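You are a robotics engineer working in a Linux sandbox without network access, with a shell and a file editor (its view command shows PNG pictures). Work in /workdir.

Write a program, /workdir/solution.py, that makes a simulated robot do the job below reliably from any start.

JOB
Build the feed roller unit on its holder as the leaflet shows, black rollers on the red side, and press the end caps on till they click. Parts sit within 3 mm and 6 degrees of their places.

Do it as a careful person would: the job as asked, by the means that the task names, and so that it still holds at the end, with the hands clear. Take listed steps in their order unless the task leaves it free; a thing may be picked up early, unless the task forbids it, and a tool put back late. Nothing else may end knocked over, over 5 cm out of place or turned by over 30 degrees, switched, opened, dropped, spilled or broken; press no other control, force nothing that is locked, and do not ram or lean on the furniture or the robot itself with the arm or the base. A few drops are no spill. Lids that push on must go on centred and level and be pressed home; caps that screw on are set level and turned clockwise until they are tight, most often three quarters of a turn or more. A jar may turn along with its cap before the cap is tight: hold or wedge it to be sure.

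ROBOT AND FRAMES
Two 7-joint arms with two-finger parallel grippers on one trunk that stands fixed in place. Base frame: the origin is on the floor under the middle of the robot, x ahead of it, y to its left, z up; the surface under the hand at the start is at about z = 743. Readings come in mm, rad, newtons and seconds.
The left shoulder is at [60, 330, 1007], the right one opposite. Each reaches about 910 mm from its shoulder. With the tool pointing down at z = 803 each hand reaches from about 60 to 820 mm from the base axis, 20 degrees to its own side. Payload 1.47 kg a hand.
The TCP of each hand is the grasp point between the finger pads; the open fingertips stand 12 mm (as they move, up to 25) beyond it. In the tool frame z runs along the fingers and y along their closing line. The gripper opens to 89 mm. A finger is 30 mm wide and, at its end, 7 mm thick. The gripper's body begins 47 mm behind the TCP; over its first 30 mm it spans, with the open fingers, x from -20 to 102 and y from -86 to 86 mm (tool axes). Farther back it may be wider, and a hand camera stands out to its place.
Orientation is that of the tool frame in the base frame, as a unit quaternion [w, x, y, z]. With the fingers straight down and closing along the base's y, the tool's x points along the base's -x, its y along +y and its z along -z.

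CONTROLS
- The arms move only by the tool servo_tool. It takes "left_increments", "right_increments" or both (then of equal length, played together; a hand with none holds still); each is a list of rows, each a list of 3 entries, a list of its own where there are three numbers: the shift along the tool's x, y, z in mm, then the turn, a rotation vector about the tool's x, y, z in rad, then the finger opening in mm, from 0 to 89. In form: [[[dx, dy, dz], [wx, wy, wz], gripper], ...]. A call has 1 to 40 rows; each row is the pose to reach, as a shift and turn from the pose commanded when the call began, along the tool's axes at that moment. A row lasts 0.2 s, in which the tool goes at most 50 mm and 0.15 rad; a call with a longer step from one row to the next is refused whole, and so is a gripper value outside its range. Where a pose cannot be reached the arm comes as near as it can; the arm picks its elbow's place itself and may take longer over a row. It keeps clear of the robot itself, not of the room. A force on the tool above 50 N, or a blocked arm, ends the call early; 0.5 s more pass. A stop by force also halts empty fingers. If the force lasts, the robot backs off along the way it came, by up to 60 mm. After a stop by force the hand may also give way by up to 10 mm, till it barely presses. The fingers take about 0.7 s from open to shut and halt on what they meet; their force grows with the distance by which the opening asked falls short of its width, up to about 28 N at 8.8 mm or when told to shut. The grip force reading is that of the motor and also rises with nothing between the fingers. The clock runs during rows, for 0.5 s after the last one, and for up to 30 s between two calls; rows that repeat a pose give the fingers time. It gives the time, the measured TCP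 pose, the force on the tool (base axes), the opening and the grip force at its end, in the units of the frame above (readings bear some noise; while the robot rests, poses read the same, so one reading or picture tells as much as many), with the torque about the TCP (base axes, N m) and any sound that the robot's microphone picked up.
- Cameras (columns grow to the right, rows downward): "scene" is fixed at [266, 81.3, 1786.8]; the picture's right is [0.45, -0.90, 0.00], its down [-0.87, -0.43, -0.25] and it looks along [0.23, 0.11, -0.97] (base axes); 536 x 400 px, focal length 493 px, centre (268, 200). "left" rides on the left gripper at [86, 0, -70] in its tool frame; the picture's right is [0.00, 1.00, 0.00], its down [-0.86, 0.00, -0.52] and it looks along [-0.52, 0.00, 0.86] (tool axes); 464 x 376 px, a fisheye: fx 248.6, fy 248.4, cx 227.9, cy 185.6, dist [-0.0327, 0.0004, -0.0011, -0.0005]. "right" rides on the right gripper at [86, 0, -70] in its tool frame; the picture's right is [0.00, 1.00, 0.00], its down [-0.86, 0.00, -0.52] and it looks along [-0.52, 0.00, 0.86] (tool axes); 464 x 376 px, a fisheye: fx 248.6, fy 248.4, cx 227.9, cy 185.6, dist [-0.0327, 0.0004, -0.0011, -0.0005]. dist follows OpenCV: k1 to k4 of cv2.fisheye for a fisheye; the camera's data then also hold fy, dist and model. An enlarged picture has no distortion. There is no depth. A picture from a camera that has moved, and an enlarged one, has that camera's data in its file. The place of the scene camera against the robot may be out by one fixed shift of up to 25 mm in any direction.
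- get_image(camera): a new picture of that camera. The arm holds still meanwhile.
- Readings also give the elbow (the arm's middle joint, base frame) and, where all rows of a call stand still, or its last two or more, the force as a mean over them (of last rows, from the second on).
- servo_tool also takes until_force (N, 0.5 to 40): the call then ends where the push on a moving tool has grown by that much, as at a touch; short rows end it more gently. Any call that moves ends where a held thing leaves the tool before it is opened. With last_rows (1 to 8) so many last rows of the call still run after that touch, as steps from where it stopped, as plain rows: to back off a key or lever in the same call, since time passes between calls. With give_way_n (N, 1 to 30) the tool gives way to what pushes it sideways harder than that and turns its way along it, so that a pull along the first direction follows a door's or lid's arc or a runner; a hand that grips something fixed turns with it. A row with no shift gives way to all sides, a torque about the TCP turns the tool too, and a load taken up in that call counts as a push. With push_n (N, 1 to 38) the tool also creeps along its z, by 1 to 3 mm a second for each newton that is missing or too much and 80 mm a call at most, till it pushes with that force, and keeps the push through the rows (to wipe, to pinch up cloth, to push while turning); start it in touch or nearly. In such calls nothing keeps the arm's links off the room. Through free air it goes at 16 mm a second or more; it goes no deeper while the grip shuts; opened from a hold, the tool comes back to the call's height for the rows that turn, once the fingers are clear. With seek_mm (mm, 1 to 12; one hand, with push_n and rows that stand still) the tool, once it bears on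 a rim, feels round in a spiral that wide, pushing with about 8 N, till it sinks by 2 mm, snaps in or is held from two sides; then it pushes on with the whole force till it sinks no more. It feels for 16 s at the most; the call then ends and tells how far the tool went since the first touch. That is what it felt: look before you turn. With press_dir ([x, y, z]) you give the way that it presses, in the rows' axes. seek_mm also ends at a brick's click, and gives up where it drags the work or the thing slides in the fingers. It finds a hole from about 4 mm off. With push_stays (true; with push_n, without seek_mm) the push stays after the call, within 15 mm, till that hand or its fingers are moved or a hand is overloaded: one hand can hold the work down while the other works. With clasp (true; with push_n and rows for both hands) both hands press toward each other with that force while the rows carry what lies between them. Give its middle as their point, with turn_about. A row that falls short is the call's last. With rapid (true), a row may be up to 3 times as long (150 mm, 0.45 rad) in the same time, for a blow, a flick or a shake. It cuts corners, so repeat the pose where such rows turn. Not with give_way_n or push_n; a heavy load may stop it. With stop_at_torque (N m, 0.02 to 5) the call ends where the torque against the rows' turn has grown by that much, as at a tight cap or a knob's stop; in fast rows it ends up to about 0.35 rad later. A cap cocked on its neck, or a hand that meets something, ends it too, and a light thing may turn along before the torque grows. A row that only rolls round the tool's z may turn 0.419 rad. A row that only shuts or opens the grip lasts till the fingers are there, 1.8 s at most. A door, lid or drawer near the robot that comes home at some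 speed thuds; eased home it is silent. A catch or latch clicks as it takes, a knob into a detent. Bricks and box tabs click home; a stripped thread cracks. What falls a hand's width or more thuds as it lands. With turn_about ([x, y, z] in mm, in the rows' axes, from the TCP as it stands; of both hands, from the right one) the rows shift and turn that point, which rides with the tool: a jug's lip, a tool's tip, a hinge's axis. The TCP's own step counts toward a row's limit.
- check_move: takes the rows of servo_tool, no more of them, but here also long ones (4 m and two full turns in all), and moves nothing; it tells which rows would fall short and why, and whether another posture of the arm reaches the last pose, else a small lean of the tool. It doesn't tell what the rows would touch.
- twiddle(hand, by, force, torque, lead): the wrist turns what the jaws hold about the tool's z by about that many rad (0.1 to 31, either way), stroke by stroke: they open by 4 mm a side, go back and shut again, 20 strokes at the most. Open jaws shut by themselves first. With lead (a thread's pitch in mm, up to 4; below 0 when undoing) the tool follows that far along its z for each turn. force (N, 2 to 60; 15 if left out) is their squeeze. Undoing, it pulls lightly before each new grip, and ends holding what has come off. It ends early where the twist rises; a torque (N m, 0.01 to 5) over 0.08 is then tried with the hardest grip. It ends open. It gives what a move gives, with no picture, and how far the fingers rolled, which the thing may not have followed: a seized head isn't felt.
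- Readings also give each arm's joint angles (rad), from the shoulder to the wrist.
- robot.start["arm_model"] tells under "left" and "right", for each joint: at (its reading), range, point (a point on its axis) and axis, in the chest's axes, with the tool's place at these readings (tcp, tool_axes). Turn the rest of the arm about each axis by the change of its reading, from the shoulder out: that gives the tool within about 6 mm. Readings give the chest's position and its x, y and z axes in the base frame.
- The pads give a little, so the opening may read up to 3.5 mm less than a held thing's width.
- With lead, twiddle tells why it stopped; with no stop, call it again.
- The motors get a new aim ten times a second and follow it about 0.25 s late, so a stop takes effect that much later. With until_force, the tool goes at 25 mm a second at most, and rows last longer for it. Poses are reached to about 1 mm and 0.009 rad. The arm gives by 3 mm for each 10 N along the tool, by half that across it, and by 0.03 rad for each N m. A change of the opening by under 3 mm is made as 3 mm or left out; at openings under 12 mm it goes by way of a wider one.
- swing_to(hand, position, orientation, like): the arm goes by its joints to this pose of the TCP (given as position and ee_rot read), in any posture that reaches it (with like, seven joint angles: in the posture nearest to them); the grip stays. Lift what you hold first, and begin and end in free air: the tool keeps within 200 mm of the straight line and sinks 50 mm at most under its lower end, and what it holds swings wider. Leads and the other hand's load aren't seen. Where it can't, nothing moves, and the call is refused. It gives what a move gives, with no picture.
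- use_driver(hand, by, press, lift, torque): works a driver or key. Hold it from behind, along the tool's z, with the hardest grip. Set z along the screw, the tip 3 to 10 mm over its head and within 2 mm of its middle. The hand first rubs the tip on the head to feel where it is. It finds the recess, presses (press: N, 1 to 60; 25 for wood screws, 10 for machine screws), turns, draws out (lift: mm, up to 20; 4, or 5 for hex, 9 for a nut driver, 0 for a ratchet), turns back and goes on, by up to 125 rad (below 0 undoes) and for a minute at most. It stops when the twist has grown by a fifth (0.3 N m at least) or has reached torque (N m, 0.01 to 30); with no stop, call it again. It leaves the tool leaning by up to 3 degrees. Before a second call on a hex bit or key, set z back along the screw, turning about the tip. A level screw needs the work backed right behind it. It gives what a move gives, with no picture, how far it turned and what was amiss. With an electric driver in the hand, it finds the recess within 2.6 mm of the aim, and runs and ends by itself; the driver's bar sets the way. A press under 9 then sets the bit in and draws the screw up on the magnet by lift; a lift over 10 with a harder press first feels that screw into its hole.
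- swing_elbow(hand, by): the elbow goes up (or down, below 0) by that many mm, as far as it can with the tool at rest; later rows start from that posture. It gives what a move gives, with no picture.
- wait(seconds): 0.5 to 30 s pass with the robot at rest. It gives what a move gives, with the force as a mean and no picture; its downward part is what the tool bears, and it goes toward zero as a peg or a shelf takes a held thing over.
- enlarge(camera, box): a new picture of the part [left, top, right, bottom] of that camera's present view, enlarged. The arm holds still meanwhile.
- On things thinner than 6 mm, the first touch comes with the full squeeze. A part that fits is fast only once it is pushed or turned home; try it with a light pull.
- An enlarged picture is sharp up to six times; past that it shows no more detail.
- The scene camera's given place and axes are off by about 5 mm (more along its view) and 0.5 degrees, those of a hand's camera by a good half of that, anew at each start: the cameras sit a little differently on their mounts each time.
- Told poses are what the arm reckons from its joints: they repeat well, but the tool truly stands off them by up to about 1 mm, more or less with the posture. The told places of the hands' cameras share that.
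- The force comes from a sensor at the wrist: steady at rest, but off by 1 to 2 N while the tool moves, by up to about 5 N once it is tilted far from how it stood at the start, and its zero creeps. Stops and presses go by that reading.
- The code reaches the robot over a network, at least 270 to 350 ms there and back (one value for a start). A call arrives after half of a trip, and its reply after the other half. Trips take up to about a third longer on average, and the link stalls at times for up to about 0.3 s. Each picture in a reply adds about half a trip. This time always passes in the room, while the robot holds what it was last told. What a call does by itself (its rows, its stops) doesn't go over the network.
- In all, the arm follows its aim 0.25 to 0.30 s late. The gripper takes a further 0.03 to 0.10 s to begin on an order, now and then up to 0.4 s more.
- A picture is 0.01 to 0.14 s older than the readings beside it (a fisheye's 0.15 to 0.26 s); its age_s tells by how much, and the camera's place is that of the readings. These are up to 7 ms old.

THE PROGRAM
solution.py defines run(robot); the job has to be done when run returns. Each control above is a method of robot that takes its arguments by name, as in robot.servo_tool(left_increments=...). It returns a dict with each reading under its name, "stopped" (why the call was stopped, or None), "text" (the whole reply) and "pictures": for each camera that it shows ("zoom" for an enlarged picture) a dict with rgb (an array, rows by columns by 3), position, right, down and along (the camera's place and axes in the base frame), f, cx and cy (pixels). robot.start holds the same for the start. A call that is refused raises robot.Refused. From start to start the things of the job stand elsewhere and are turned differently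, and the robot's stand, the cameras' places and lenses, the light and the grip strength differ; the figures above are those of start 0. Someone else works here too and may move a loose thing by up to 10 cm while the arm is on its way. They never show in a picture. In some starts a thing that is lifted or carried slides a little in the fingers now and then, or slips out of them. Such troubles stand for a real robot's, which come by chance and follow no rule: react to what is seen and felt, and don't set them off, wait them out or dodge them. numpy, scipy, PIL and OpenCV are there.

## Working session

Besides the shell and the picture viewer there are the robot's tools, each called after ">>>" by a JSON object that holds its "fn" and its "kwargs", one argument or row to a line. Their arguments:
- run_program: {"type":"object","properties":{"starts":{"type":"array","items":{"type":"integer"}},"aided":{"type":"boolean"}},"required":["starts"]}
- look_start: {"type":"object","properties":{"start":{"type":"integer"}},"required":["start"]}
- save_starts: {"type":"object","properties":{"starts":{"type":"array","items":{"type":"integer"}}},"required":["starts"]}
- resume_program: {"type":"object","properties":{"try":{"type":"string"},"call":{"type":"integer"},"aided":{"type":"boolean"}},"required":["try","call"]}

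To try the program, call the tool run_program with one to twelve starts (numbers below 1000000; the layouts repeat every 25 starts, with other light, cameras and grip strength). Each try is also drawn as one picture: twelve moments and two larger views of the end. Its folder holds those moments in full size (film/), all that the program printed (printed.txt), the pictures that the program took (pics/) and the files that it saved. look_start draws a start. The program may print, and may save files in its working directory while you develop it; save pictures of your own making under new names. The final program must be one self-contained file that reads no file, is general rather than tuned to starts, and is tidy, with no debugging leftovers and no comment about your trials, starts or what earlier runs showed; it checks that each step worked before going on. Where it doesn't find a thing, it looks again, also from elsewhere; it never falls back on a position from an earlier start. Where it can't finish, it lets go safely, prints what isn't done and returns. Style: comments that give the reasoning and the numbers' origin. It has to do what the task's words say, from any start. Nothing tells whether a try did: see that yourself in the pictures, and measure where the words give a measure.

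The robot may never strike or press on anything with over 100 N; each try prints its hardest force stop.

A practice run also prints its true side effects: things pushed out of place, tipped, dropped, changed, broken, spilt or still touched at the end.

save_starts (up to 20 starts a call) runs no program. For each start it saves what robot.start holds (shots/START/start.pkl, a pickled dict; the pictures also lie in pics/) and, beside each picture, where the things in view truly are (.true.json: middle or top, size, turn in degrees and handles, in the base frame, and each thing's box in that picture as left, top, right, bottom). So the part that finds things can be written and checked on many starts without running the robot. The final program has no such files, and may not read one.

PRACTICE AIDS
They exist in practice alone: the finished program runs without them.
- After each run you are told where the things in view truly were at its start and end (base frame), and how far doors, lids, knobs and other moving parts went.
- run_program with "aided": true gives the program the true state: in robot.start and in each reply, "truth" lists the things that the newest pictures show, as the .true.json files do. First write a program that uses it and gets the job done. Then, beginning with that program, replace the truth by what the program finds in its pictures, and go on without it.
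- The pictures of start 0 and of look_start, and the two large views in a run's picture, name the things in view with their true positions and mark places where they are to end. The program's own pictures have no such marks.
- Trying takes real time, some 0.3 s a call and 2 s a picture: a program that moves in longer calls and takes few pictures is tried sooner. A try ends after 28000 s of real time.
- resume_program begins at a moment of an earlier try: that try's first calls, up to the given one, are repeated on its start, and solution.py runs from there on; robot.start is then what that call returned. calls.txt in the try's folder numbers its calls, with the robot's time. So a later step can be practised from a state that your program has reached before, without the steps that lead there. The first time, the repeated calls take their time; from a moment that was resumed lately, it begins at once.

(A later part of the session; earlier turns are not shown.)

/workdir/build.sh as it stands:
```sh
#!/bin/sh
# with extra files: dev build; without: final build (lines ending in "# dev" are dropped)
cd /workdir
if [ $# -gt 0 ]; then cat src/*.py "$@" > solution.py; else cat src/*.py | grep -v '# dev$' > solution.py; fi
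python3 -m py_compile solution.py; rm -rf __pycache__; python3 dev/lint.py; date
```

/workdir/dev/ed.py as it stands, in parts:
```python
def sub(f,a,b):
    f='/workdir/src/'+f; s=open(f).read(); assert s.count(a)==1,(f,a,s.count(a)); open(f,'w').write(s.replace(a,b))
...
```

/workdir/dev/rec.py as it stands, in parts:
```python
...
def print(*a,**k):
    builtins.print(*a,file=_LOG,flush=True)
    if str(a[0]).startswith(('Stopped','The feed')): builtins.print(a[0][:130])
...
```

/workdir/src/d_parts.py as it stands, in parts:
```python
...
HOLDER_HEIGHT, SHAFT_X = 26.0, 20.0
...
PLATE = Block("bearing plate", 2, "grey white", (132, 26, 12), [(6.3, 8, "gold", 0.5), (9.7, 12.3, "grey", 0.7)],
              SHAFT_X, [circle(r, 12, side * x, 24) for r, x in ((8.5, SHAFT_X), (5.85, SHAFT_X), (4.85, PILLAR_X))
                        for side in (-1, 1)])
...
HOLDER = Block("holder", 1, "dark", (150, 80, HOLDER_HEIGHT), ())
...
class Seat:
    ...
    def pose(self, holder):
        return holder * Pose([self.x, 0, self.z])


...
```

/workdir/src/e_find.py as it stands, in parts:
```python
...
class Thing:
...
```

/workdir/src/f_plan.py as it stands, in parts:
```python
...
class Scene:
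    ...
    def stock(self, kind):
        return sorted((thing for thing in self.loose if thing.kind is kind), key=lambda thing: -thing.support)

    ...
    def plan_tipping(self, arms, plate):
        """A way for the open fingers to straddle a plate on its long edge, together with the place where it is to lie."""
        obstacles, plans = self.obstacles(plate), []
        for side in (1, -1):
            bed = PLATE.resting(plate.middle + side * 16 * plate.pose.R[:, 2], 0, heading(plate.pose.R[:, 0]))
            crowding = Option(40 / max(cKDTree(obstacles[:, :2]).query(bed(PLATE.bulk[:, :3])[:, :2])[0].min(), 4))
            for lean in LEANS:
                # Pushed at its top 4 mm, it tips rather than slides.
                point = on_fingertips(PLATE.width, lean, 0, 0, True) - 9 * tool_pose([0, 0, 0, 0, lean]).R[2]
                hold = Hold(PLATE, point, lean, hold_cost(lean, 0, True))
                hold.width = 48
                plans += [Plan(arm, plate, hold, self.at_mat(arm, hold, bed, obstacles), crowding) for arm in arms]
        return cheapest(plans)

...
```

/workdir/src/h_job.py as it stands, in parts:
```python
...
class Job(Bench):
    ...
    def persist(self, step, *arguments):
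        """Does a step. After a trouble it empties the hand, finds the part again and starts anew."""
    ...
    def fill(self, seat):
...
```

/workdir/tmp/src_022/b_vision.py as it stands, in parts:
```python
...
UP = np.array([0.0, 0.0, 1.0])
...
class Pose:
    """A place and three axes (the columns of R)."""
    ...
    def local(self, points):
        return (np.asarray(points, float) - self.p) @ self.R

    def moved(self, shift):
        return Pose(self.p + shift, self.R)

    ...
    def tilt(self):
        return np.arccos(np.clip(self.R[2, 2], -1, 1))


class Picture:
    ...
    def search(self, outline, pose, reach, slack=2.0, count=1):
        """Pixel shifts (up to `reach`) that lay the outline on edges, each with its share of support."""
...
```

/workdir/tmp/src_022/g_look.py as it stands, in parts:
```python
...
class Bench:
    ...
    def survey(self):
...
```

```bash
cd /workdir && cat dev/rec.py dev/drop.py; cat dev/lint.py; ls dev runs | tail -150 | tr '\n' ' '
```

```text
# ---- dev only: record all pictures and calls
import pickle, time, builtins, traceback
np.set_printoptions(precision=2,suppress=True,linewidth=200,legacy='1.25')
REC=[]; TAG=['']; JOB=[]
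_call=Cell.call
def _rec_call(self,control,**a):
    r=_call(self,control,**a)
    for c,p in r.get('pictures',{}).items():
        h=a.get('camera')
        REC.append(dict(tag=TAG[0],n=len(self.replies),hand=h,pic={k:v for k,v in p.items() if k!='rgb'},name=c,read={k:v for k,v in self.readings.items() if k.startswith(h)},truth=r.get('truth'),show=[]))
    if control not in('enlarge','get_image'):
        TAG[0]=''
        h=a.get('hand') or ('left' if 'left_increments' in a else 'right')
        g=lambda k:np.array(r.get(h+'_'+k,0))
        print('    .',len(self.replies),control[:5],h[0],len(a.get(h+'_increments',[])),{k:v for k,v in a.items() if 'incr' not in k and control=='servo_tool'},g('position'),'F',g('force'),'w',g('width'),g('gripper_force'),'q',g('joint angles'),(r['stopped'] or '')[:90],*re.findall('heard.*',r['text']))
        builtins.print(len(self.replies),r['text'],file=_TXT,flush=True)
    return r
Cell.call=_rec_call
def SHOW(shape,pose,picture):
    o=shape(pose.local(picture.eye.p))
    if len(o):
        px,n=picture.draw(o,pose); REC[-1]['show'].append((px,picture.pair(px,n,1.2)[1],pose.p,pose.R))
_LOG=open('log.txt','w'); _TXT=open('text.txt','w')
def print(*a,**k):
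    builtins.print(*a,file=_LOG,flush=True)
    if str(a[0]).startswith(('Stopped','The feed')): builtins.print(a[0][:130])
_run=run
def run(robot):
    try: _run(robot)
    except Exception: print(traceback.format_exc()); builtins.print(traceback.format_exc()[-600:])
    finally:
        pickle.dump(dict(rec=REC,arms={a.side:(a.mount.p,a.mount.R,a.holder.p,a.holder.R) for a in JOB[0].arms if a.holder}),open('log.pkl','wb'))

# ---- dev only: lets go of parts on their way, to practise the recovery
import sys
_travel=Bench.travel; _play=Arm.play; _DROP=dict(now=False,done=set(),rng=None)
def _chance(kind): return {SHAFT:0.5,PILLAR:0.6,PLATE:0.6,CAP:0.5,STEEL:0.25,BRASS:0.4}.get(kind,0.3)
def _drop_travel(self,arm,goal,hold=None):
    if hold and sys._getframe(2).f_code.co_name in('line_up','set_down') and len(self.seats) not in _DROP['done']:
        _DROP['rng']=_DROP['rng'] or np.random.default_rng(int(self.scene.table*1e4))
        _DROP['done'].add(len(self.seats)); _DROP['now']=_DROP['rng'].random()<_chance(hold.kind)
    return _travel(self,arm,goal,hold)
def _drop_play(self,rows,**o):
    if _DROP['now'] and self.opening==0:
        _DROP['now']=False; rows=list(rows); k=int(_DROP['rng'].integers(2,len(rows)))
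        _play(self,rows[:k]); self.opening=float(self.reading('width'))+12; _play(self,rows[k:k+2])
        print('DROP',JOB[0].carried.thing.kind.name,JOB[0].scene.holder.local((self.pose*JOB[0].carried.hold.pose).p)+26*UP)
        self.grip(0); self.cell.readings['stopped']='drop'; return False
    return _play(self,rows,**o)
Bench.travel=_drop_travel; Arm.play=_drop_play
import ast,sys,builtins,re
src=open('/workdir/solution.py').read(); t=ast.parse(src)
defs=set(dir(builtins))
for n in ast.walk(t):
    if isinstance(n,(ast.FunctionDef,ast.ClassDef)): defs.add(n.name)
    elif isinstance(n,ast.Name) and not isinstance(n.ctx,ast.Load): defs.add(n.id)
    elif isinstance(n,ast.arg): defs.add(n.arg)
    elif isinstance(n,ast.alias): defs.add((n.asname or n.name).split('.')[0])
    elif isinstance(n,ast.ExceptHandler) and n.name: defs.add(n.name)
import symtable
top=symtable.symtable(src,'s','exec'); G={s.get_name() for s in top.get_symbols() if s.is_assigned() or s.is_imported() or s.is_namespace()}|set(dir(builtins))
def walk(tb):
    for s in tb.get_symbols():
        if s.is_global() and s.is_referenced() and s.get_name() not in G: print('undefined',tb.get_name(),s.get_name())
    for c in tb.get_children(): walk(c)
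walk(top)
for n in ast.walk(t):
    if isinstance(n,(ast.FunctionDef,ast.ClassDef)) and not n.name.startswith('__') and len(re.findall(r'\b'+n.name+r'\b',src))<2 and n.name!='run': print('unused',n.name)
for g in G-set(dir(builtins)):
    if len(re.findall(r'\b'+g+r'\b',src))<2 and g!='run': print('unused',g)
print('long lines',[i+1 for i,l in enumerate(src.split('\n')) if len(l)>120], 'lines',src.count('\n'))
dev: brief.py brief.sh drop.py e1.py ed.py layouts.py lib0.py lint.py load.py m1.py m2.py mk_scenes.py mkres.py mont.py p1.py p2.py p3.py p4.py p5.py p6.py p7.py p8.py q.py rec.py res.py scenes.pkl stats.py t_cal.py t_det.py t_fall.py t_fall2.py t_held.py t_joint.py t_plan.py t_plan2.py t_rodseat.py t_route.py t_seat.py t_stray.py t_wall.py wall.py  runs: 003_start2 004_start0 005_start17 006_start17 007_start19 007_start2 007_start21 007_start4 008_start0 009_start0 009_start9 010_start9 011_start15 011_start19 011_start2 011_start22 011_start23 011_start24 011_start3 011_start6 012_start1 012_start11 012_start4 012_start5 012_start7 012_start8 013_start10 013_start12 013_start13 013_start14 014_start26 014_start27 014_start29 014_start30 014_start32 014_start33 014_start47 014_start49 015_start10 015_start11 015_start12 015_start13 015_start14 015_start16 016_start10 016_start11 016_start12 016_start13 016_start14 016_start16 017_start50 017_start51 017_start52 017_start53 017_start54 017_start55 017_start56 017_start57 017_start58 017_start59 017_start60 017_start61 018_start51 018_start53 018_start58 018_start60 019_start60 019_start62 019_start63 019_start64 019_start65 019_start66 019_start67 019_start68 019_start69 019_start70 019_start71 019_start72 020_start62 020_start66 020_start73 020_start74 021_start75 021_start76 021_start77 021_start78 021_start79 021_start80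 021_start81 021_start82 021_start83 021_start84 021_start85 021_start86 022_start100 022_start102 022_start104 022_start106 022_start108 022_start115 022_start117 022_start118 022_start120 022_start121 
```

```bash
cd /workdir && for s in 108 115 120; do echo == $s; grep -n -A14 'DROP bearing' runs/022_start$s/log.txt | cut -c1-170 | head -24; done; sed -n 148,158p runs/022_start108/calls.txt | cut -c1-150; cat dev/t_plan.py | head -40
```

```text
== 108
119:DROP bearing plate [-40.61  35.2  183.82]
120-    . 152 servo r 2 {} [ 540.6 -193.5  951.9] F [-0.1  0.4  0.4] w 0.0 23.1 q [-0.97  0.48  1.43  1.93 -0.51  1.18 -0.73] 
121-Trying again, since the right hand was stopped on its way (drop).
122-    . 153 servo r 2 {} [ 540.7 -193.5  951.9] F [-0.2  0.4  0.4] w 48.1 0.0 q [-0.97  0.48  1.43  1.93 -0.51  1.18 -0.73] 
123-LOST bearing plate [ 540.69 -193.35  183.82]
124-    . 155 servo r 20 {} [ 430.1 -599.7 1021.4] F [0.2 0.2 0.1] w 88.9 0.0 q [-2.24  0.42  1.82  1.94 -0.42  1.34  0.3 ] 
125-UNWIND right [-2.24  0.42  1.82  1.94 -0.42  1.34  0.3 ]
126-    . 156 swing r 0 {} [ 429.7 -600.4 1020.2] F [-0.2  0.1  0.4] w 88.9 0.2 q [-0.6  -0.07 -0.03  1.96 -0.    1.25 -0.03] 
127-    . 157 servo r 13 {} [ 477.2 -210.4 1032.5] F [0.1 0.5 0.1] w 88.9 0.1 q [-0.16 -0.37  0.39  2.27  0.18  0.97 -0.14] 
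128-STRAY bearing plate [-12.66 111.84   0.  ] [0.11]
129-STRAY bearing plate [-9.48 74.82  0.  ] [0.11]
130-STRAY bearing plate [ 99.23 258.71   0.  ] [0.03]
131-STRAY bearing plate [-69.19 256.63   0.  ] [0.03]
132-    . 166 servo r 7 {} [ 395.4 -162.9 1031.4] F [0.3 0.5 0. ] w 88.9 0.0 q [-0.01 -0.6   0.38  2.43  0.29  1.04 -0.24] 
133-STRAY bearing plate [-15.54 107.34   0.  ] [0.1]
== 115
140:DROP bearing plate [-37.71  36.92 183.66]
141-    . 170 servo r 2 {} [632.1 -84.3 943.7] F [-0.2  0.  -0.4] w 0.0 22.6 q [ 0.06  0.6   0.49  1.35 -0.29  1.26 -0.96] 
142-Trying again, since the right hand was stopped on its way (drop).
143-    . 171 servo r 2 {} [632.1 -84.3 943.7] F [-0.5  0.3 -0.2] w 48.0 0.1 q [ 0.06  0.6   0.49  1.35 -0.29  1.26 -0.96] 
144-LOST bearing plate [632.14 -84.34 183.45]
145-    . 173 servo r 15 {} [ 572.  -110.  1022.7] F [-0.1 -0.1 -0.4] w 88.8 0.0 q [ 0.01  0.08  0.41  1.87 -0.04  0.94  0.02] 
146-STRAY bearing plate [-101.24   67.16    0.  ] [0.2]
147-STRAY bearing plate [ 98.65 256.94   0.  ] [0.04]
148-STRAY bearing plate [-12.6   59.61   0.  ] [0.09]
149-STRAY bearing plate [-93.08  60.21   0.  ] [0.22]
150-STRAY bearing plate [-23.96  60.73   0.  ] [0.23]
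151-STRAY bearing plate [-79.25  74.23   0.  ] [0.24]
152-STRAY bearing plate [-81.51 257.97   0.  ] [0.04]
153-STRAY bearing plate [ 57.28 -21.73  26.  ] [0.0]
154-STRAY bearing plate [-61.97 266.45   0.  ] [0.04]
== 120
118:DROP bearing plate [-40.92  35.48 184.64]
119-    . 164 servo r 2 {} [580.9 -82.2 958.5] F [-0.2  0.2  0.2] w 0.0 22.8 q [-0.35  0.6   1.06  1.56 -0.53  1.29 -0.87] 
120-Trying again, since the right hand was stopped on its way (drop).
121-    . 165 servo r 2 {} [580.9 -82.2 958.5] F [-0.2  0.4  0.2] w 47.9 0.1 q [-0.35  0.6   1.06  1.56 -0.53  1.29 -0.87] 
122-LOST bearing plate [580.9  -82.12 184.54]
123-    . 167 servo r 22 {} [ 428.2 -599.7 1027. ] F [0.  0.4 0.1] w 88.9 0.0 q [-1.35 -0.1   0.69  1.96  0.07  1.26 -0.09] 
124-UNWIND right [-1.35 -0.1   0.69  1.96  0.07  1.26 -0.09]
125-    . 168 swing r 0 {} [ 430.1 -599.6 1025.9] F [-0.1  0.3  0.1] w 88.9 0.0 q [-0.64 -0.07  0.01  1.95  0.01  1.26 -0.03] 
126-    . 169 servo r 16 {} [ 520.4 -109.8 1035.1] F [0.3 0.3 0.1] w 88.9 0.1 q [-0.1  -0.09  0.52  2.01  0.06  0.97 -0.04] 
127-STRAY bearing plate [-47.29  62.91   0.  ] [0.71]
128-STRAY bearing plate [-35.23  61.42   0.  ] [0.0]
129-STRAY bearing plate [-58.81  64.46   0.  ] [0.0]
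130-STRAY bearing plate [109.17 258.87   0.  ] [0.03]
131-STRAY bearing plate [-53.87 256.77   0.  ] [0.04]
132-STRAY bearing plate [-69.33  65.44   0.  ] [0.0]
148 308.4 s servo_tool
149 309.6 s servo_tool
150 314.4 s servo_tool
151 315.7 s servo_tool
152 317.3 s servo_tool
153 318.9 s servo_tool
154 319.2 s get_image
155 324.2 s servo_tool
156 327.3 s swing_to
157 330.7 s servo_tool
158 331.0 s enlarge
from load import *
import time
class FakeArm(Arm):
    def __init__(s,side,H): s.side=side; s.sign=1 if side=='left' else -1; s.shoulder=np.array([60,330*s.sign,1007.]); s.holder=H
def scene_of(i):
    s=pickle.load(open(f'/workdir/shots/{i}/start.pkl','rb'))
    T=json.load(open(f'/workdir/shots/{i}/pics/000_scene.true.json'))['things']
    tz=T[2]['foot_top_z'][0]
    a=pickle.load(open('/workdir/dev/scenes.pkl','rb'))[i]; H=Pose(a[0],a[1])
    S=Scene(); S.table=tz; S.holder=H
    S.fixed=[Thing(HOLDER,H.moved(-26*UP)),Thing(LEAFLET,Pose(a[2],a[3]))]
    for t in T:
        k=[k for k in ON_THE_MAT+(SHAFT,PILLAR) if all(w in t['name'] for w in k.name.split())][0]
        S.loose.append(Thing(k,Pose([*t['centre'][:2],t['foot_top_z'][0]],turn_z(np.radians(t['yaw'])))))
    for a,b in ((0,1),(9,10)):
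        d=S.loose[a].pose.p-S.loose[b].pose.p
        S.loose.append(Thing(RACK,Pose((S.loose[a].pose.p+S.loose[b].pose.p)/2-12*UP,turn_z(heading(d)))))
    return S,[FakeArm('left',H),FakeArm('right',H)]
if __name__=='__main__':
  for i in map(int,sys.argv[1:]):
    S,arms=scene_of(i); t0=time.time(); out=[]
    for t in S.awkward(arms,leaflet_seats()):
        r=S.plan_relay(arms,t,None); out.append('[%s %s %.1f'%(t.kind.name[:5],S.holder.local(t.pose.p)[:2].round(),r.cost))
        if np.isfinite(r.cost):
            t.pose=tool_pose(r.leave.stance)*r.hold.pose; out[-1]+=' %s%d x%.0f]'%(r.arm.side[0],round(np.degrees(r.hold.lean)),r.hold.origin[0])
    for seat in leaflet_seats():
        th=[t for t in S.loose if t.kind is seat.kind]
        if th:
            p=S.plan(arms,th,seat)
            if np.isfinite(p.cost):
                out.append('%s%d/%d%s'%(p.arm.side[0],round(np.degrees(p.hold.lean)),p.leave.fall,'(%.0f)'%p.cost if p.cost>6 else '')); S.loose.remove(p.thing)
            else:
                r=S.plan_relay(arms,th[0],seat); out.append('RELAY %s %.1f'%(seat.kind.name[-6:],r.cost)); S.loose.remove(th[0])
        S.fixed.append(Thing(seat.kind,seat.pose(S.holder)))
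    print(i,'%.0fs'%(time.time()-t0),' '.join(out),flush=True)
```

```bash
cd /workdir && python3 - <<'E'
import pickle, numpy as np
d={}
for s,p in ((108,(540.7,-193.5)),(115,(632.1,-84.3)),(120,(580.9,-82.2))):
    a=pickle.load(open(f'runs/022_start{s}/log.pkl','rb'))['arms']
    d[p]={k:[np.asarray(x).tolist() for x in v] for k,v in a.items()}
open('dev/p9.py','w').write('''
# ---- dev only: resumes after a dropped plate and builds with that plate
_CAL=%r
def _build(self):
    here=np.array(self.cell.readings['right_position'][:2])
    cal=_CAL[min(_CAL,key=lambda p:np.linalg.norm(here-p))]
    scene=self.scene
    for arm in self.arms[::-1]:
        c=[np.array(x) for x in cal[arm.side]]
        arm.mount,arm.holder=Pose(c[0],c[1]),Pose(c[2],c[3])
        scene.holder,scene.table=arm.holder,arm.holder.p[2]-HOLDER_HEIGHT
    scene.fixed.append(Thing(HOLDER,scene.holder.moved(-HOLDER_HEIGHT*UP)))
    for _ in range(2):
        s=self.seats.pop(0); scene.fixed.append(Thing(s.kind,s.pose(scene.holder)))
    self.survey()
    near=scene.holder([-40,60,0])
    scene.loose=[t for t in scene.loose if not (t.kind is PLATE and np.linalg.norm((t.pose.p-near)[:2])<70)]
    self.search(PLATE,2,near)
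    print('PLATES',[(scene.holder.local(t.middle),t.pose.tilt(),t.propped,t.support) for t in scene.stock(PLATE)])
    self.persist(self.stand_up)
    print('PLATES',[(scene.holder.local(t.middle),t.pose.tilt(),t.propped,t.support) for t in scene.stock(PLATE)])
    if self.latest:
        far=max(scene.stock(PLATE),key=lambda t:np.linalg.norm(t.middle-self.latest.middle))
        scene.loose.remove(far); scene.fixed.append(far)
        self.seats=self.seats[:1]
        self.fill(self.seats[0])
Job.build=_build
''' % d)
E
cd dev && python3 - <<'E'
from ed import *
sub('f_plan','''"""A way for the open fingers to straddle a plate on its long edge, together with the place where it is to lie."""''','''"""A way for the open fingers to straddle both a plate on its long edge and the place where it is to lie."""''')
E
cd /workdir && ./build.sh dev/rec.py dev/p9.py; grep -n "A way for the open" src/f_plan.py
```

```text
long lines [1335, 1491, 1546, 1580, 1596, 1750, 1889, 1947, 1963, 2030, 2035, 2052, 2055] lines 2079
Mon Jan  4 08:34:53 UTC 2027
349:        """A way for the open fingers to straddle a plate on its long edge, together with the place where it is to lie."""Traceback (most recent call last):
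  File "<stdin>", line 2, in <module>
  File "/workdir/dev/ed.py", line 2, in sub
    f='/workdir/src/'+f; s=open(f).read(); assert s.count(a)==1,(f,a,s.count(a)); open(f,'w').write(s.replace(a,b))
                           ~~~~^^^
FileNotFoundError: [Errno 2] No such file or directory: '/workdir/src/f_plan'
```

```bash
cd /workdir/dev && python3 - <<'E'
from ed import *
sub('f_plan.py','''"""A way for the open fingers to straddle a plate on its long edge, together with the place where it is to lie."""''','''"""A way for the open fingers to straddle both a plate on its long edge and the place where it is to lie."""''')
E
cd /workdir && ./build.sh dev/rec.py dev/p9.py
```

```text
long lines [1491, 1546, 1580, 1596, 1750, 1889, 1947, 1963, 2030, 2035, 2052, 2055] lines 2079
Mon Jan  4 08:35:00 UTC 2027
```

>>> {"fn": "resume_program", "kwargs": {
  "try": "022_start108",
  "call": 153
}}

```text
start 108: the program ran to its end; ended at 696 s after 199 calls; force stops 0; side effects: none; picture: runs/023_start108/film.png
truly, at the start (base frame, mm): roller shaft middle [726.0, 48.0, 826.0], turned -96.0 degrees; black pillar middle [721.0, 0.0, 802.0], turned -96.0 degrees; bearing plate middle [605.0, 56.0, 746.0], turned 178.0 degrees; short steel spacer middle [558.0, 155.0, 745.0], turned -56.0 degrees; black rubber roller middle [696.0, -73.0, 751.0], turned -154.0 degrees; short steel spacer middle [653.0, -191.0, 745.0], turned 159.0 degrees; black rubber roller middle [463.0, -122.0, 751.0], turned 40.0 degrees; long brass spacer middle [468.0, -284.0, 749.0], turned 69.0 degrees; yellow drive gear middle [469.0, 122.0, 746.0], turned -180.0 degrees; roller shaft middle [626.0, -410.0, 826.0], turned -85.0 degrees; black pillar middle [622.0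, -362.0, 802.0], turned -85.0 degrees; bearing plate middle [695.0, -244.0, 746.0], turned -93.0 degrees; short steel spacer middle [524.0, -99.0, 745.0], turned 155.0 degrees; white pinch roller middle [506.0, -213.0, 751.0], turned -25.0 degrees; short steel spacer middle [372.0, -394.0, 745.0], turned -7.0 degrees; white pinch roller middle [487.0, -432.0, 751.0], turned -14.0 degrees
truly, at the end (base frame, mm): roller shaft middle [579.0, -180.0, 820.0], turned -90.0 degrees; black pillar middle [721.0, 0.0, 802.0], turned -96.0 degrees; bearing plate middle [583.0, -160.0, 772.0], turned -102.0 degrees; short steel spacer middle [558.0, 155.0, 745.0], turned -56.0 degrees; black rubber roller middle [696.0, -73.0, 751.0], turned -154.0 degrees; short steel spacer middle [653.0, -191.0, 745.0], turned 159.0 degrees; black rubber roller middle [461.0, -110.0, 751.0], turned 44.0 degrees; long brass spacer middle [468.0, -284.0, 749.0], turned 69.0 degrees; yellow drive gear middle [469.0, 122.0, 746.0], turned -180.0 degrees; roller shaft middle [586.0, -141.0, 820.0], turned 1.0 degrees; black pillar middle [622.0, -362.0, 802.0], turned -85.0 degrees; bearing plate middle [695.0, -244.0, 746.0], turned -93.0 degrees; short steel spacer middle [524.0, -99.0, 745.0], turned 155.0 degrees; white pinch roller middle [506.0, -213.0, 751.0], turned -25.0 degrees; short steel spacer middle [372.0, -394.0, 745.0], turned -7.0 degrees; white pinch roller middle [487.0, -432.0, 751.0], turned -14.0 degrees
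The feed roller unit is built, and both end caps clicked.
```

```bash
cd /workdir && grep -v '^    \. ' runs/023_start108/log.txt | cut -c1-220 | tail -50
```

```text
UNWIND right [-2.25  0.41  1.82  1.94 -0.41  1.33  0.29]
SURVEY [('short s', [558.0, 155.0], 0.77), ('end cap', [510.0, -22.0], 0.89), ('yellow ', [469.0, 123.0], 0.67), ('black r', [695.0, -73.0], 0.83), ('rack', [723.0, 23.0], 0.95), ('bearing', [695.0, -241.0], 0.86), ('sho
  look [470.19 101.11 740.3 ] [-1.78  9.69  0.  ] 0.13
RACK 0.99
ROD pillar [5.81 1.06 0.  ] 0.11
ROD pillar [-0.24 -0.08  0.  ] 0.74
RACK 1.0
ROD pillar [ 0.17 -0.31  0.  ] 0.9
ROD shaft [-2.22  5.8   0.  ] 0.12
STRAY bearing plate [-13.56 110.62   0.  ] [0.09, 0.1, 0.1, 0.88]
STRAY bearing plate [ 77.54 261.21   0.  ] [0.04, 0.03, 0.04, 0.06]
STRAY bearing plate [-11.16  86.53   0.  ] [0.0, 0.0, 0.0, 0.0]
STRAY bearing plate [-92.17 258.28   0.  ] [0.03, 0.04, 0.03, 0.06]
STRAY bearing plate [-12.5   53.04   0.  ] [0.0, 0.0, 0.0, 0.0]
STRAY bearing plate [-14.64 107.84   0.  ] [0.1, 0.0, 0.0, 0.98]
PLATES [(array([-14.7 , 107.81, -13.  ]), 1.5707963267948963, True, 0.9774393467918576), (array([ -56.46, -125.9 ,  -20.  ]), 1.4901161193847656e-08, False, 0.6039823008849557)]
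TIP 14.2
UNWIND right [-0.63 -0.07  0.    1.96 -0.    1.25 -0.03]
STRAY bearing plate [-101.53  270.62    0.  ] [0.04, 0.03, 0.03, 0.06]
STRAY bearing plate [-23.42 109.31   0.  ] [0.78, 0.52, 0.28, 0.17]
STRAY bearing plate [-25.71 124.15   0.  ] [0.0, 0.0, 0.0, 0.0]
STRAY bearing plate [ 42.45 -72.64   0.  ] [0.0, 0.0, 0.0, 0.0]
STRAY bearing plate [-20.96  89.     0.  ] [0.0, 0.0, 0.0, 0.0]
STRAY bearing plate [-23.54 108.9    0.  ] [0.78, 0.51, 0.3, 0.18]
RELAY bearing plate right [66.    0.   27.78] [ 405.79 -156.73  768.08    6.21    0.  ] [594.18  -5.58 768.08   1.37   0.  ] 4.3
STRAY bearing plate [219.02  18.73   0.  ] [0.82, 0.63, 0.39, 0.02]
STRAY bearing plate [231.8   18.59   0.  ] [0.0, 0.0, 0.0, 0.0]
STRAY bearing plate [203.88  18.73   0.  ] [0.0, 0.0, 0.0, 0.0]
STRAY bearing plate [164.8   19.16   0.  ] [0.0, 0.0, 0.0, 0.0]
STRAY bearing plate [273.69  18.13   0.  ] [0.0, 0.0, 0.0, 0.0]
STRAY bearing plate [219.07  18.71   0.  ] [0.81, 0.6, 0.39, 0.17]
PLATES [(array([218.9,  18.5, -20. ]), 0.0, False, 0.8100992081326155), (array([ -56.46, -125.9 ,  -20.  ]), 1.4901161193847656e-08, False, 0.2959513274336283)]
SEAT step 3: bearing plate right [608.6   57.72 768.08   1.36   0.  ] [ 581.71 -160.21  794.25    1.38    0.  ] 60.0 4.9 t 637.9
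  look [607.32  57.58 740.3 ] [-1.28 -0.15  0.  ] 0.83
  look [607.24  57.03 740.3 ] [-0.08 -0.55  0.  ] 0.86
  held [-0.12 -0.64  0.3 ] -0.2 0.92
  holder [0.08 0.34 0.34] 0.72
  tip [ 0.16 -0.79  0.  ] 0.88
  tip [ 0.15 -0.83  0.  ] 0.89
  put left 60.5 planned 60.0
UNWIND right [-1.17 -0.07  0.52  1.96  0.04  1.25 -0.06]
  seated [-0.37 -0.    0.45] 0.66
The feed roller unit is built, and both end caps clicked.
```

View /workdir/runs/023_start108/film.png

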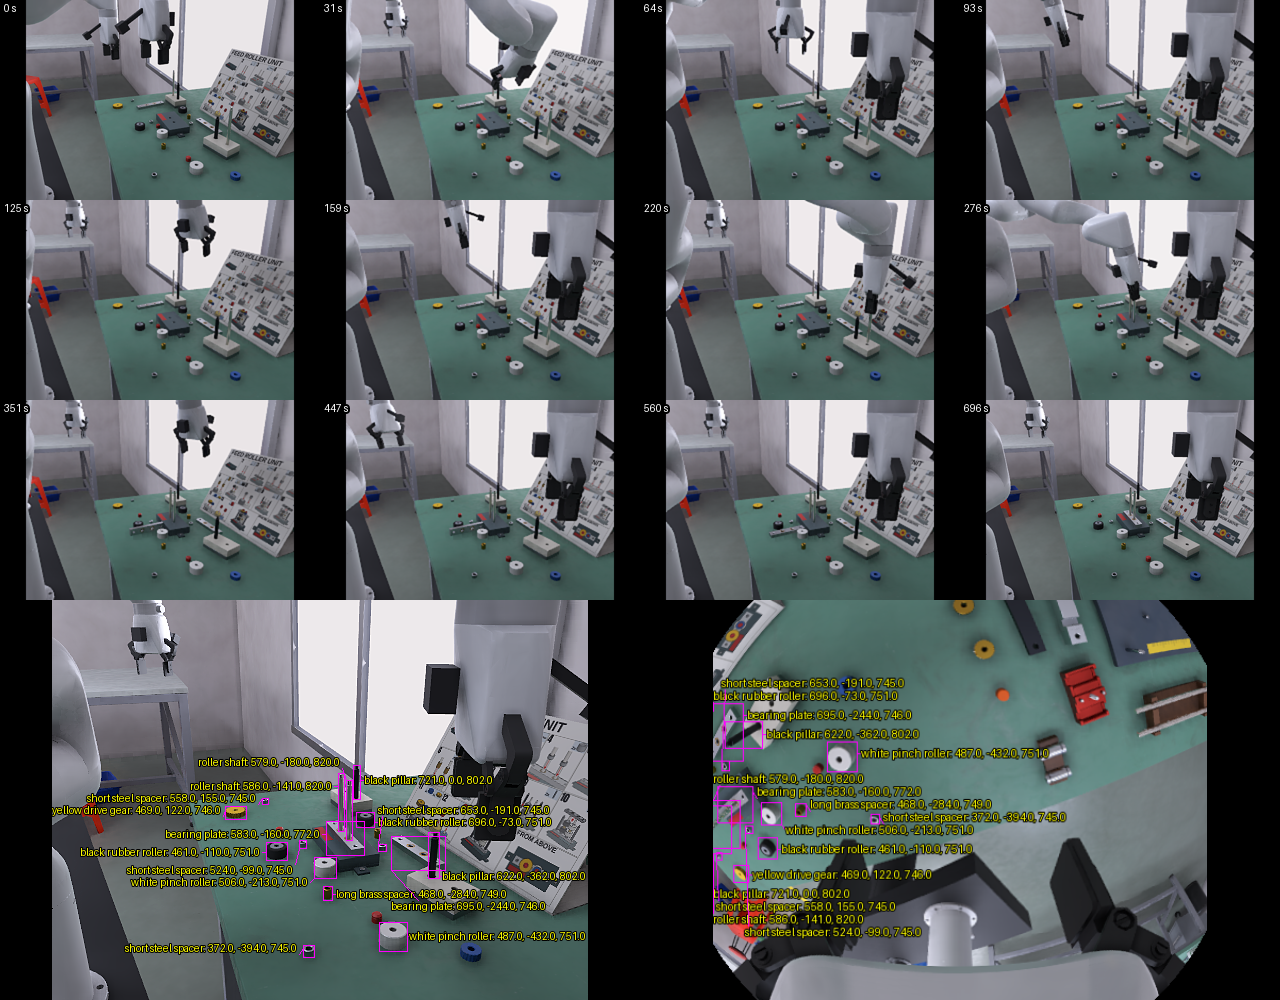

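>>> {"fn": "resume_program", "kwargs": {
  "try": "022_start115",
  "call": 171
}}

```text
start 115: the program ran to its end; ended at 694 s after 176 calls; force stops 0; side effects: none; picture: runs/024_start115/film.png
truly, at the start (base frame, mm): roller shaft middle [731.0, 176.0, 818.0], turned -110.0 degrees; black pillar middle [714.0, 131.0, 795.0], turned -110.0 degrees; bearing plate middle [483.0, 154.0, 738.0], turned -105.0 degrees; short steel spacer middle [729.0, 29.0, 737.0], turned 82.0 degrees; black rubber roller middle [608.0, 35.0, 743.0], turned -35.0 degrees; short steel spacer middle [725.0, 262.0, 737.0], turned -37.0 degrees; black rubber roller middle [599.0, 188.0, 743.0], turned -163.0 degrees; long brass spacer middle [740.0, -129.0, 741.0], turned -19.0 degrees; yellow drive gear middle [514.0, 276.0, 738.0], turned 117.0 degrees; roller shaft middle [753.0, -276.0, 818.0], turned -94.0 degrees; black pillar middle [757.0, -229.0, 795.0], turned -94.0 degrees; bearing plate middle [468.0, -201.0, 738.0], turned 87.0 degrees; short steel spacer middle [790.0, -72.0, 737.0], turned 171.0 degrees; white pinch roller middle [648.0, -218.0, 743.0], turned -71.0 degrees; short steel spacer middle [522.0, -287.0, 737.0], turned -143.0 degrees; white pinch roller middle [609.0, -100.0, 743.0], turned 66.0 degrees
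truly, at the end (base frame, mm): roller shaft middle [670.0, -67.0, 812.0], turned -80.0 degrees; black pillar middle [714.0, 131.0, 795.0], turned -110.0 degrees; bearing plate middle [483.0, 154.0, 738.0], turned -105.0 degrees; short steel spacer middle [513.0, 20.0, 737.0], turned 37.0 degrees; black rubber roller middle [608.0, 35.0, 743.0], turned -35.0 degrees; short steel spacer middle [725.0, 262.0, 737.0], turned -37.0 degrees; black rubber roller middle [599.0, 188.0, 743.0], turned -163.0 degrees; long brass spacer middle [740.0, -129.0, 741.0], turned -19.0 degrees; yellow drive gear middle [514.0, 276.0, 738.0], turned 117.0 degrees; roller shaft middle [672.0, -27.0, 812.0], turned -64.0 degrees; black pillar middle [757.0, -229.0, 795.0], turned -94.0 degrees; bearing plate middle [671.0, -47.0, 764.0], turned 88.0 degrees; short steel spacer middle [790.0, -72.0, 737.0], turned 171.0 degrees; white pinch roller middle [648.0, -218.0, 743.0], turned -71.0 degrees; short steel spacer middle [522.0, -287.0, 737.0], turned -143.0 degrees; white pinch roller middle [608.0, -99.0, 743.0], turned 65.0 degrees
The feed roller unit is built, and both end caps clicked.
```

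>>> {"fn": "resume_program", "kwargs": {
  "try": "022_start120",
  "call": 165
}}

```text
start 120: the program ran to its end; ended at 567 s after 115 calls; force stops 0; side effects: none; picture: runs/025_start120/film.png
truly, at the start (base frame, mm): roller shaft middle [724.0, 212.0, 832.0], turned -101.0 degrees; black pillar middle [716.0, 165.0, 809.0], turned -101.0 degrees; bearing plate middle [442.0, 92.0, 752.0], turned 123.0 degrees; short steel spacer middle [378.0, 33.0, 751.0], turned -58.0 degrees; black rubber roller middle [671.0, -13.0, 757.0], turned 51.0 degrees; short steel spacer middle [632.0, -201.0, 751.0], turned 106.0 degrees; black rubber roller middle [730.0, 92.0, 757.0], turned 92.0 degrees; long brass spacer middle [567.0, 121.0, 755.0], turned 178.0 degrees; yellow drive gear middle [483.0, 219.0, 752.0], turned 174.0 degrees; roller shaft middle [700.0, -266.0, 832.0], turned -80.0 degrees; black pillar middle [692.0, -218.0, 809.0], turned -80.0 degrees; bearing plate middle [428.0, -96.0, 752.0], turned -133.0 degrees; short steel spacer middle [747.0, -139.0, 751.0], turned 90.0 degrees; white pinch roller middle [559.0, -163.0, 757.0], turned -84.0 degrees; short steel spacer middle [633.0, -277.0, 751.0], turned 140.0 degrees; white pinch roller middle [465.0, -256.0, 757.0], turned -170.0 degrees
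truly, at the end (base frame, mm): roller shaft middle [615.0, -59.0, 826.0], turned -144.0 degrees; black pillar middle [716.0, 165.0, 809.0], turned -101.0 degrees; bearing plate middle [442.0, 92.0, 752.0], turned 123.0 degrees; short steel spacer middle [378.0, 33.0, 751.0], turned -58.0 degrees; black rubber roller middle [498.0, -107.0, 757.0], turned 21.0 degrees; short steel spacer middle [632.0, -201.0, 751.0], turned 106.0 degrees; black rubber roller middle [730.0, 92.0, 757.0], turned 92.0 degrees; long brass spacer middle [567.0, 121.0, 755.0], turned 178.0 degrees; yellow drive gear middle [483.0, 219.0, 752.0], turned 174.0 degrees; roller shaft middle [612.0, -19.0, 826.0], turned 11.0 degrees; black pillar middle [692.0, -218.0, 809.0], turned -80.0 degrees; bearing plate middle [613.0, -39.0, 778.0], turned 94.0 degrees; short steel spacer middle [747.0, -139.0, 751.0], turned 90.0 degrees; white pinch roller middle [586.0, -177.0, 757.0], turned -81.0 degrees; short steel spacer middle [633.0, -277.0, 751.0], turned 140.0 degrees; white pinch roller middle [465.0, -256.0, 757.0], turned -170.0 degrees
The feed roller unit is built, and both end caps clicked.
```

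```bash
cd /workdir; for r in 024_start115 025_start120; do echo == $r; grep -v '^    \. ' runs/$r/log.txt | grep -v '^STRAY\|^ROD\|^RACK' | cut -c1-200 | tail -22; done
```

```text
== 024_start115
SURVEY [('black r', [599.0, 186.0], 0.83), ('end cap', [597.0, 91.0], 0.92), ('short s', [725.0, 260.0], 0.77), ('rack', [723.0, 152.0], 1.0), ('black r', [608.0, 34.0], 0.81), ('short s', [513.0, 22.
  look [609.03 -78.1  732.46] [ 9.45 -0.63  0.  ] 0.14
PLATES [(array([-57.97,  61.86, -20.  ]), 0.0, True, 0.7182571708786932), (array([191.28, 197.21, -20.  ]), 0.0, False, 0.6256637168141592)]
RELAY bearing plate right [40.    0.   27.78] [ 601.11 -142.83  760.25    1.44    0.  ] [ 595.18 -384.98  760.25    1.52   -0.  ] 4.1
PLATES [(array([-299.38,   60.29,  -20.  ]), 0.0, False, 0.7638753590737033), (array([191.28, 197.21, -20.  ]), 0.0, False, 0.4379646017699114)]
SEAT step 3: bearing plate right [ 596.77 -344.39  760.25    1.51    0.  ] [670.19 -46.06 785.88   1.52   0.  ] 60.0 5.8 t 645.9
  look [ 597.14 -344.31  732.46] [0.38 0.08 0.  ] 0.89
  look [ 597.17 -344.55  732.46] [ 0.03 -0.24  0.  ] 0.88
  held [-0.25 -0.36  0.43] -0.3 0.91
  holder [ 0.43 -0.56  0.01] 0.74
  tip [ 0.34 -0.25  0.  ] 0.92
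  tip [ 0.2  -0.09  0.  ] 0.86
  put left 59.8 planned 60.0
  seated [-1.23 -0.01  1.53] 0.68
The feed roller unit is built, and both end caps clicked.
== 025_start120
UNWIND right [-1.41 -0.1   0.74  1.95  0.08  1.27 -0.09]
SURVEY [('bearing', [443.0, 93.0], 0.84), ('end cap', [526.0, 106.0], 0.84), ('long br', [568.0, 122.0], 0.84), ('yellow ', [483.0, 219.0], 0.59), ('rack', [720.0, 191.0], 0.83), ('black r', [730.0, 9
PLATES [(array([-49.17,  62.62, -20.  ]), 0.0, True, 0.8347295947127588), (array([143.94, 159.52, -20.  ]), 0.0, False, 0.5884955752212389)]
RELAY bearing plate right [-39.22   0.    34.46] [ 552.62 -135.54  775.6    -1.61   -0.12] [430.29  -9.54 775.6    1.65  -0.12] 7.3
UNWIND right [-2.12  0.6   1.81  1.91 -0.59  1.43  0.43]
PLATES [(array([  0.15, 179.65, -20.  ]), 1.4901161193847656e-08, False, 0.8357783611327049), (array([142.97, 159.92, -20.  ]), 0.0, False, 0.7743362831858407)]
SEAT step 3: bearing plate right [433.98 -52.37 773.96   1.65  -0.  ] [612.75 -39.85 800.02   1.64   0.  ] 60.0 4.7 t 521.0
  look [433.9  -52.46 746.18] [-0.08 -0.1   0.  ] 0.89
  look [433.63 -53.05 746.18] [-0.27 -0.59  0.  ] 0.88
  held [ 0.35  0.27 -0.07] -0.2 0.92
  holder [-0.1   0.42 -0.01] 0.7
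  tip [-0.1  -0.43  0.  ] 0.91
  tip [-0.08 -0.57  0.  ] 0.92
  put left 59.6 planned 60.0
  seated [-0.26 -0.    0.15] 0.74
The feed roller unit is built, and both end caps clicked.
```

```bash
cd /workdir && ./build.sh && cp solution.py tmp/final_026.py && rm -rf tmp/src_026 && cp -r src tmp/src_026 && grep -n 'print(\|TAG\|SHOW\|REC\b\|open(' solution.py
```

```text
long lines [] lines 1984
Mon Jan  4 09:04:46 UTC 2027
1938:                print(f"Trying again, since {trouble}.")
1979:        print("The feed roller unit is built, and both end caps clicked.")
1981:        print(f"Stopped: {reason}. Not done: " + "; ".join(seat.name for seat in job.seats))
```

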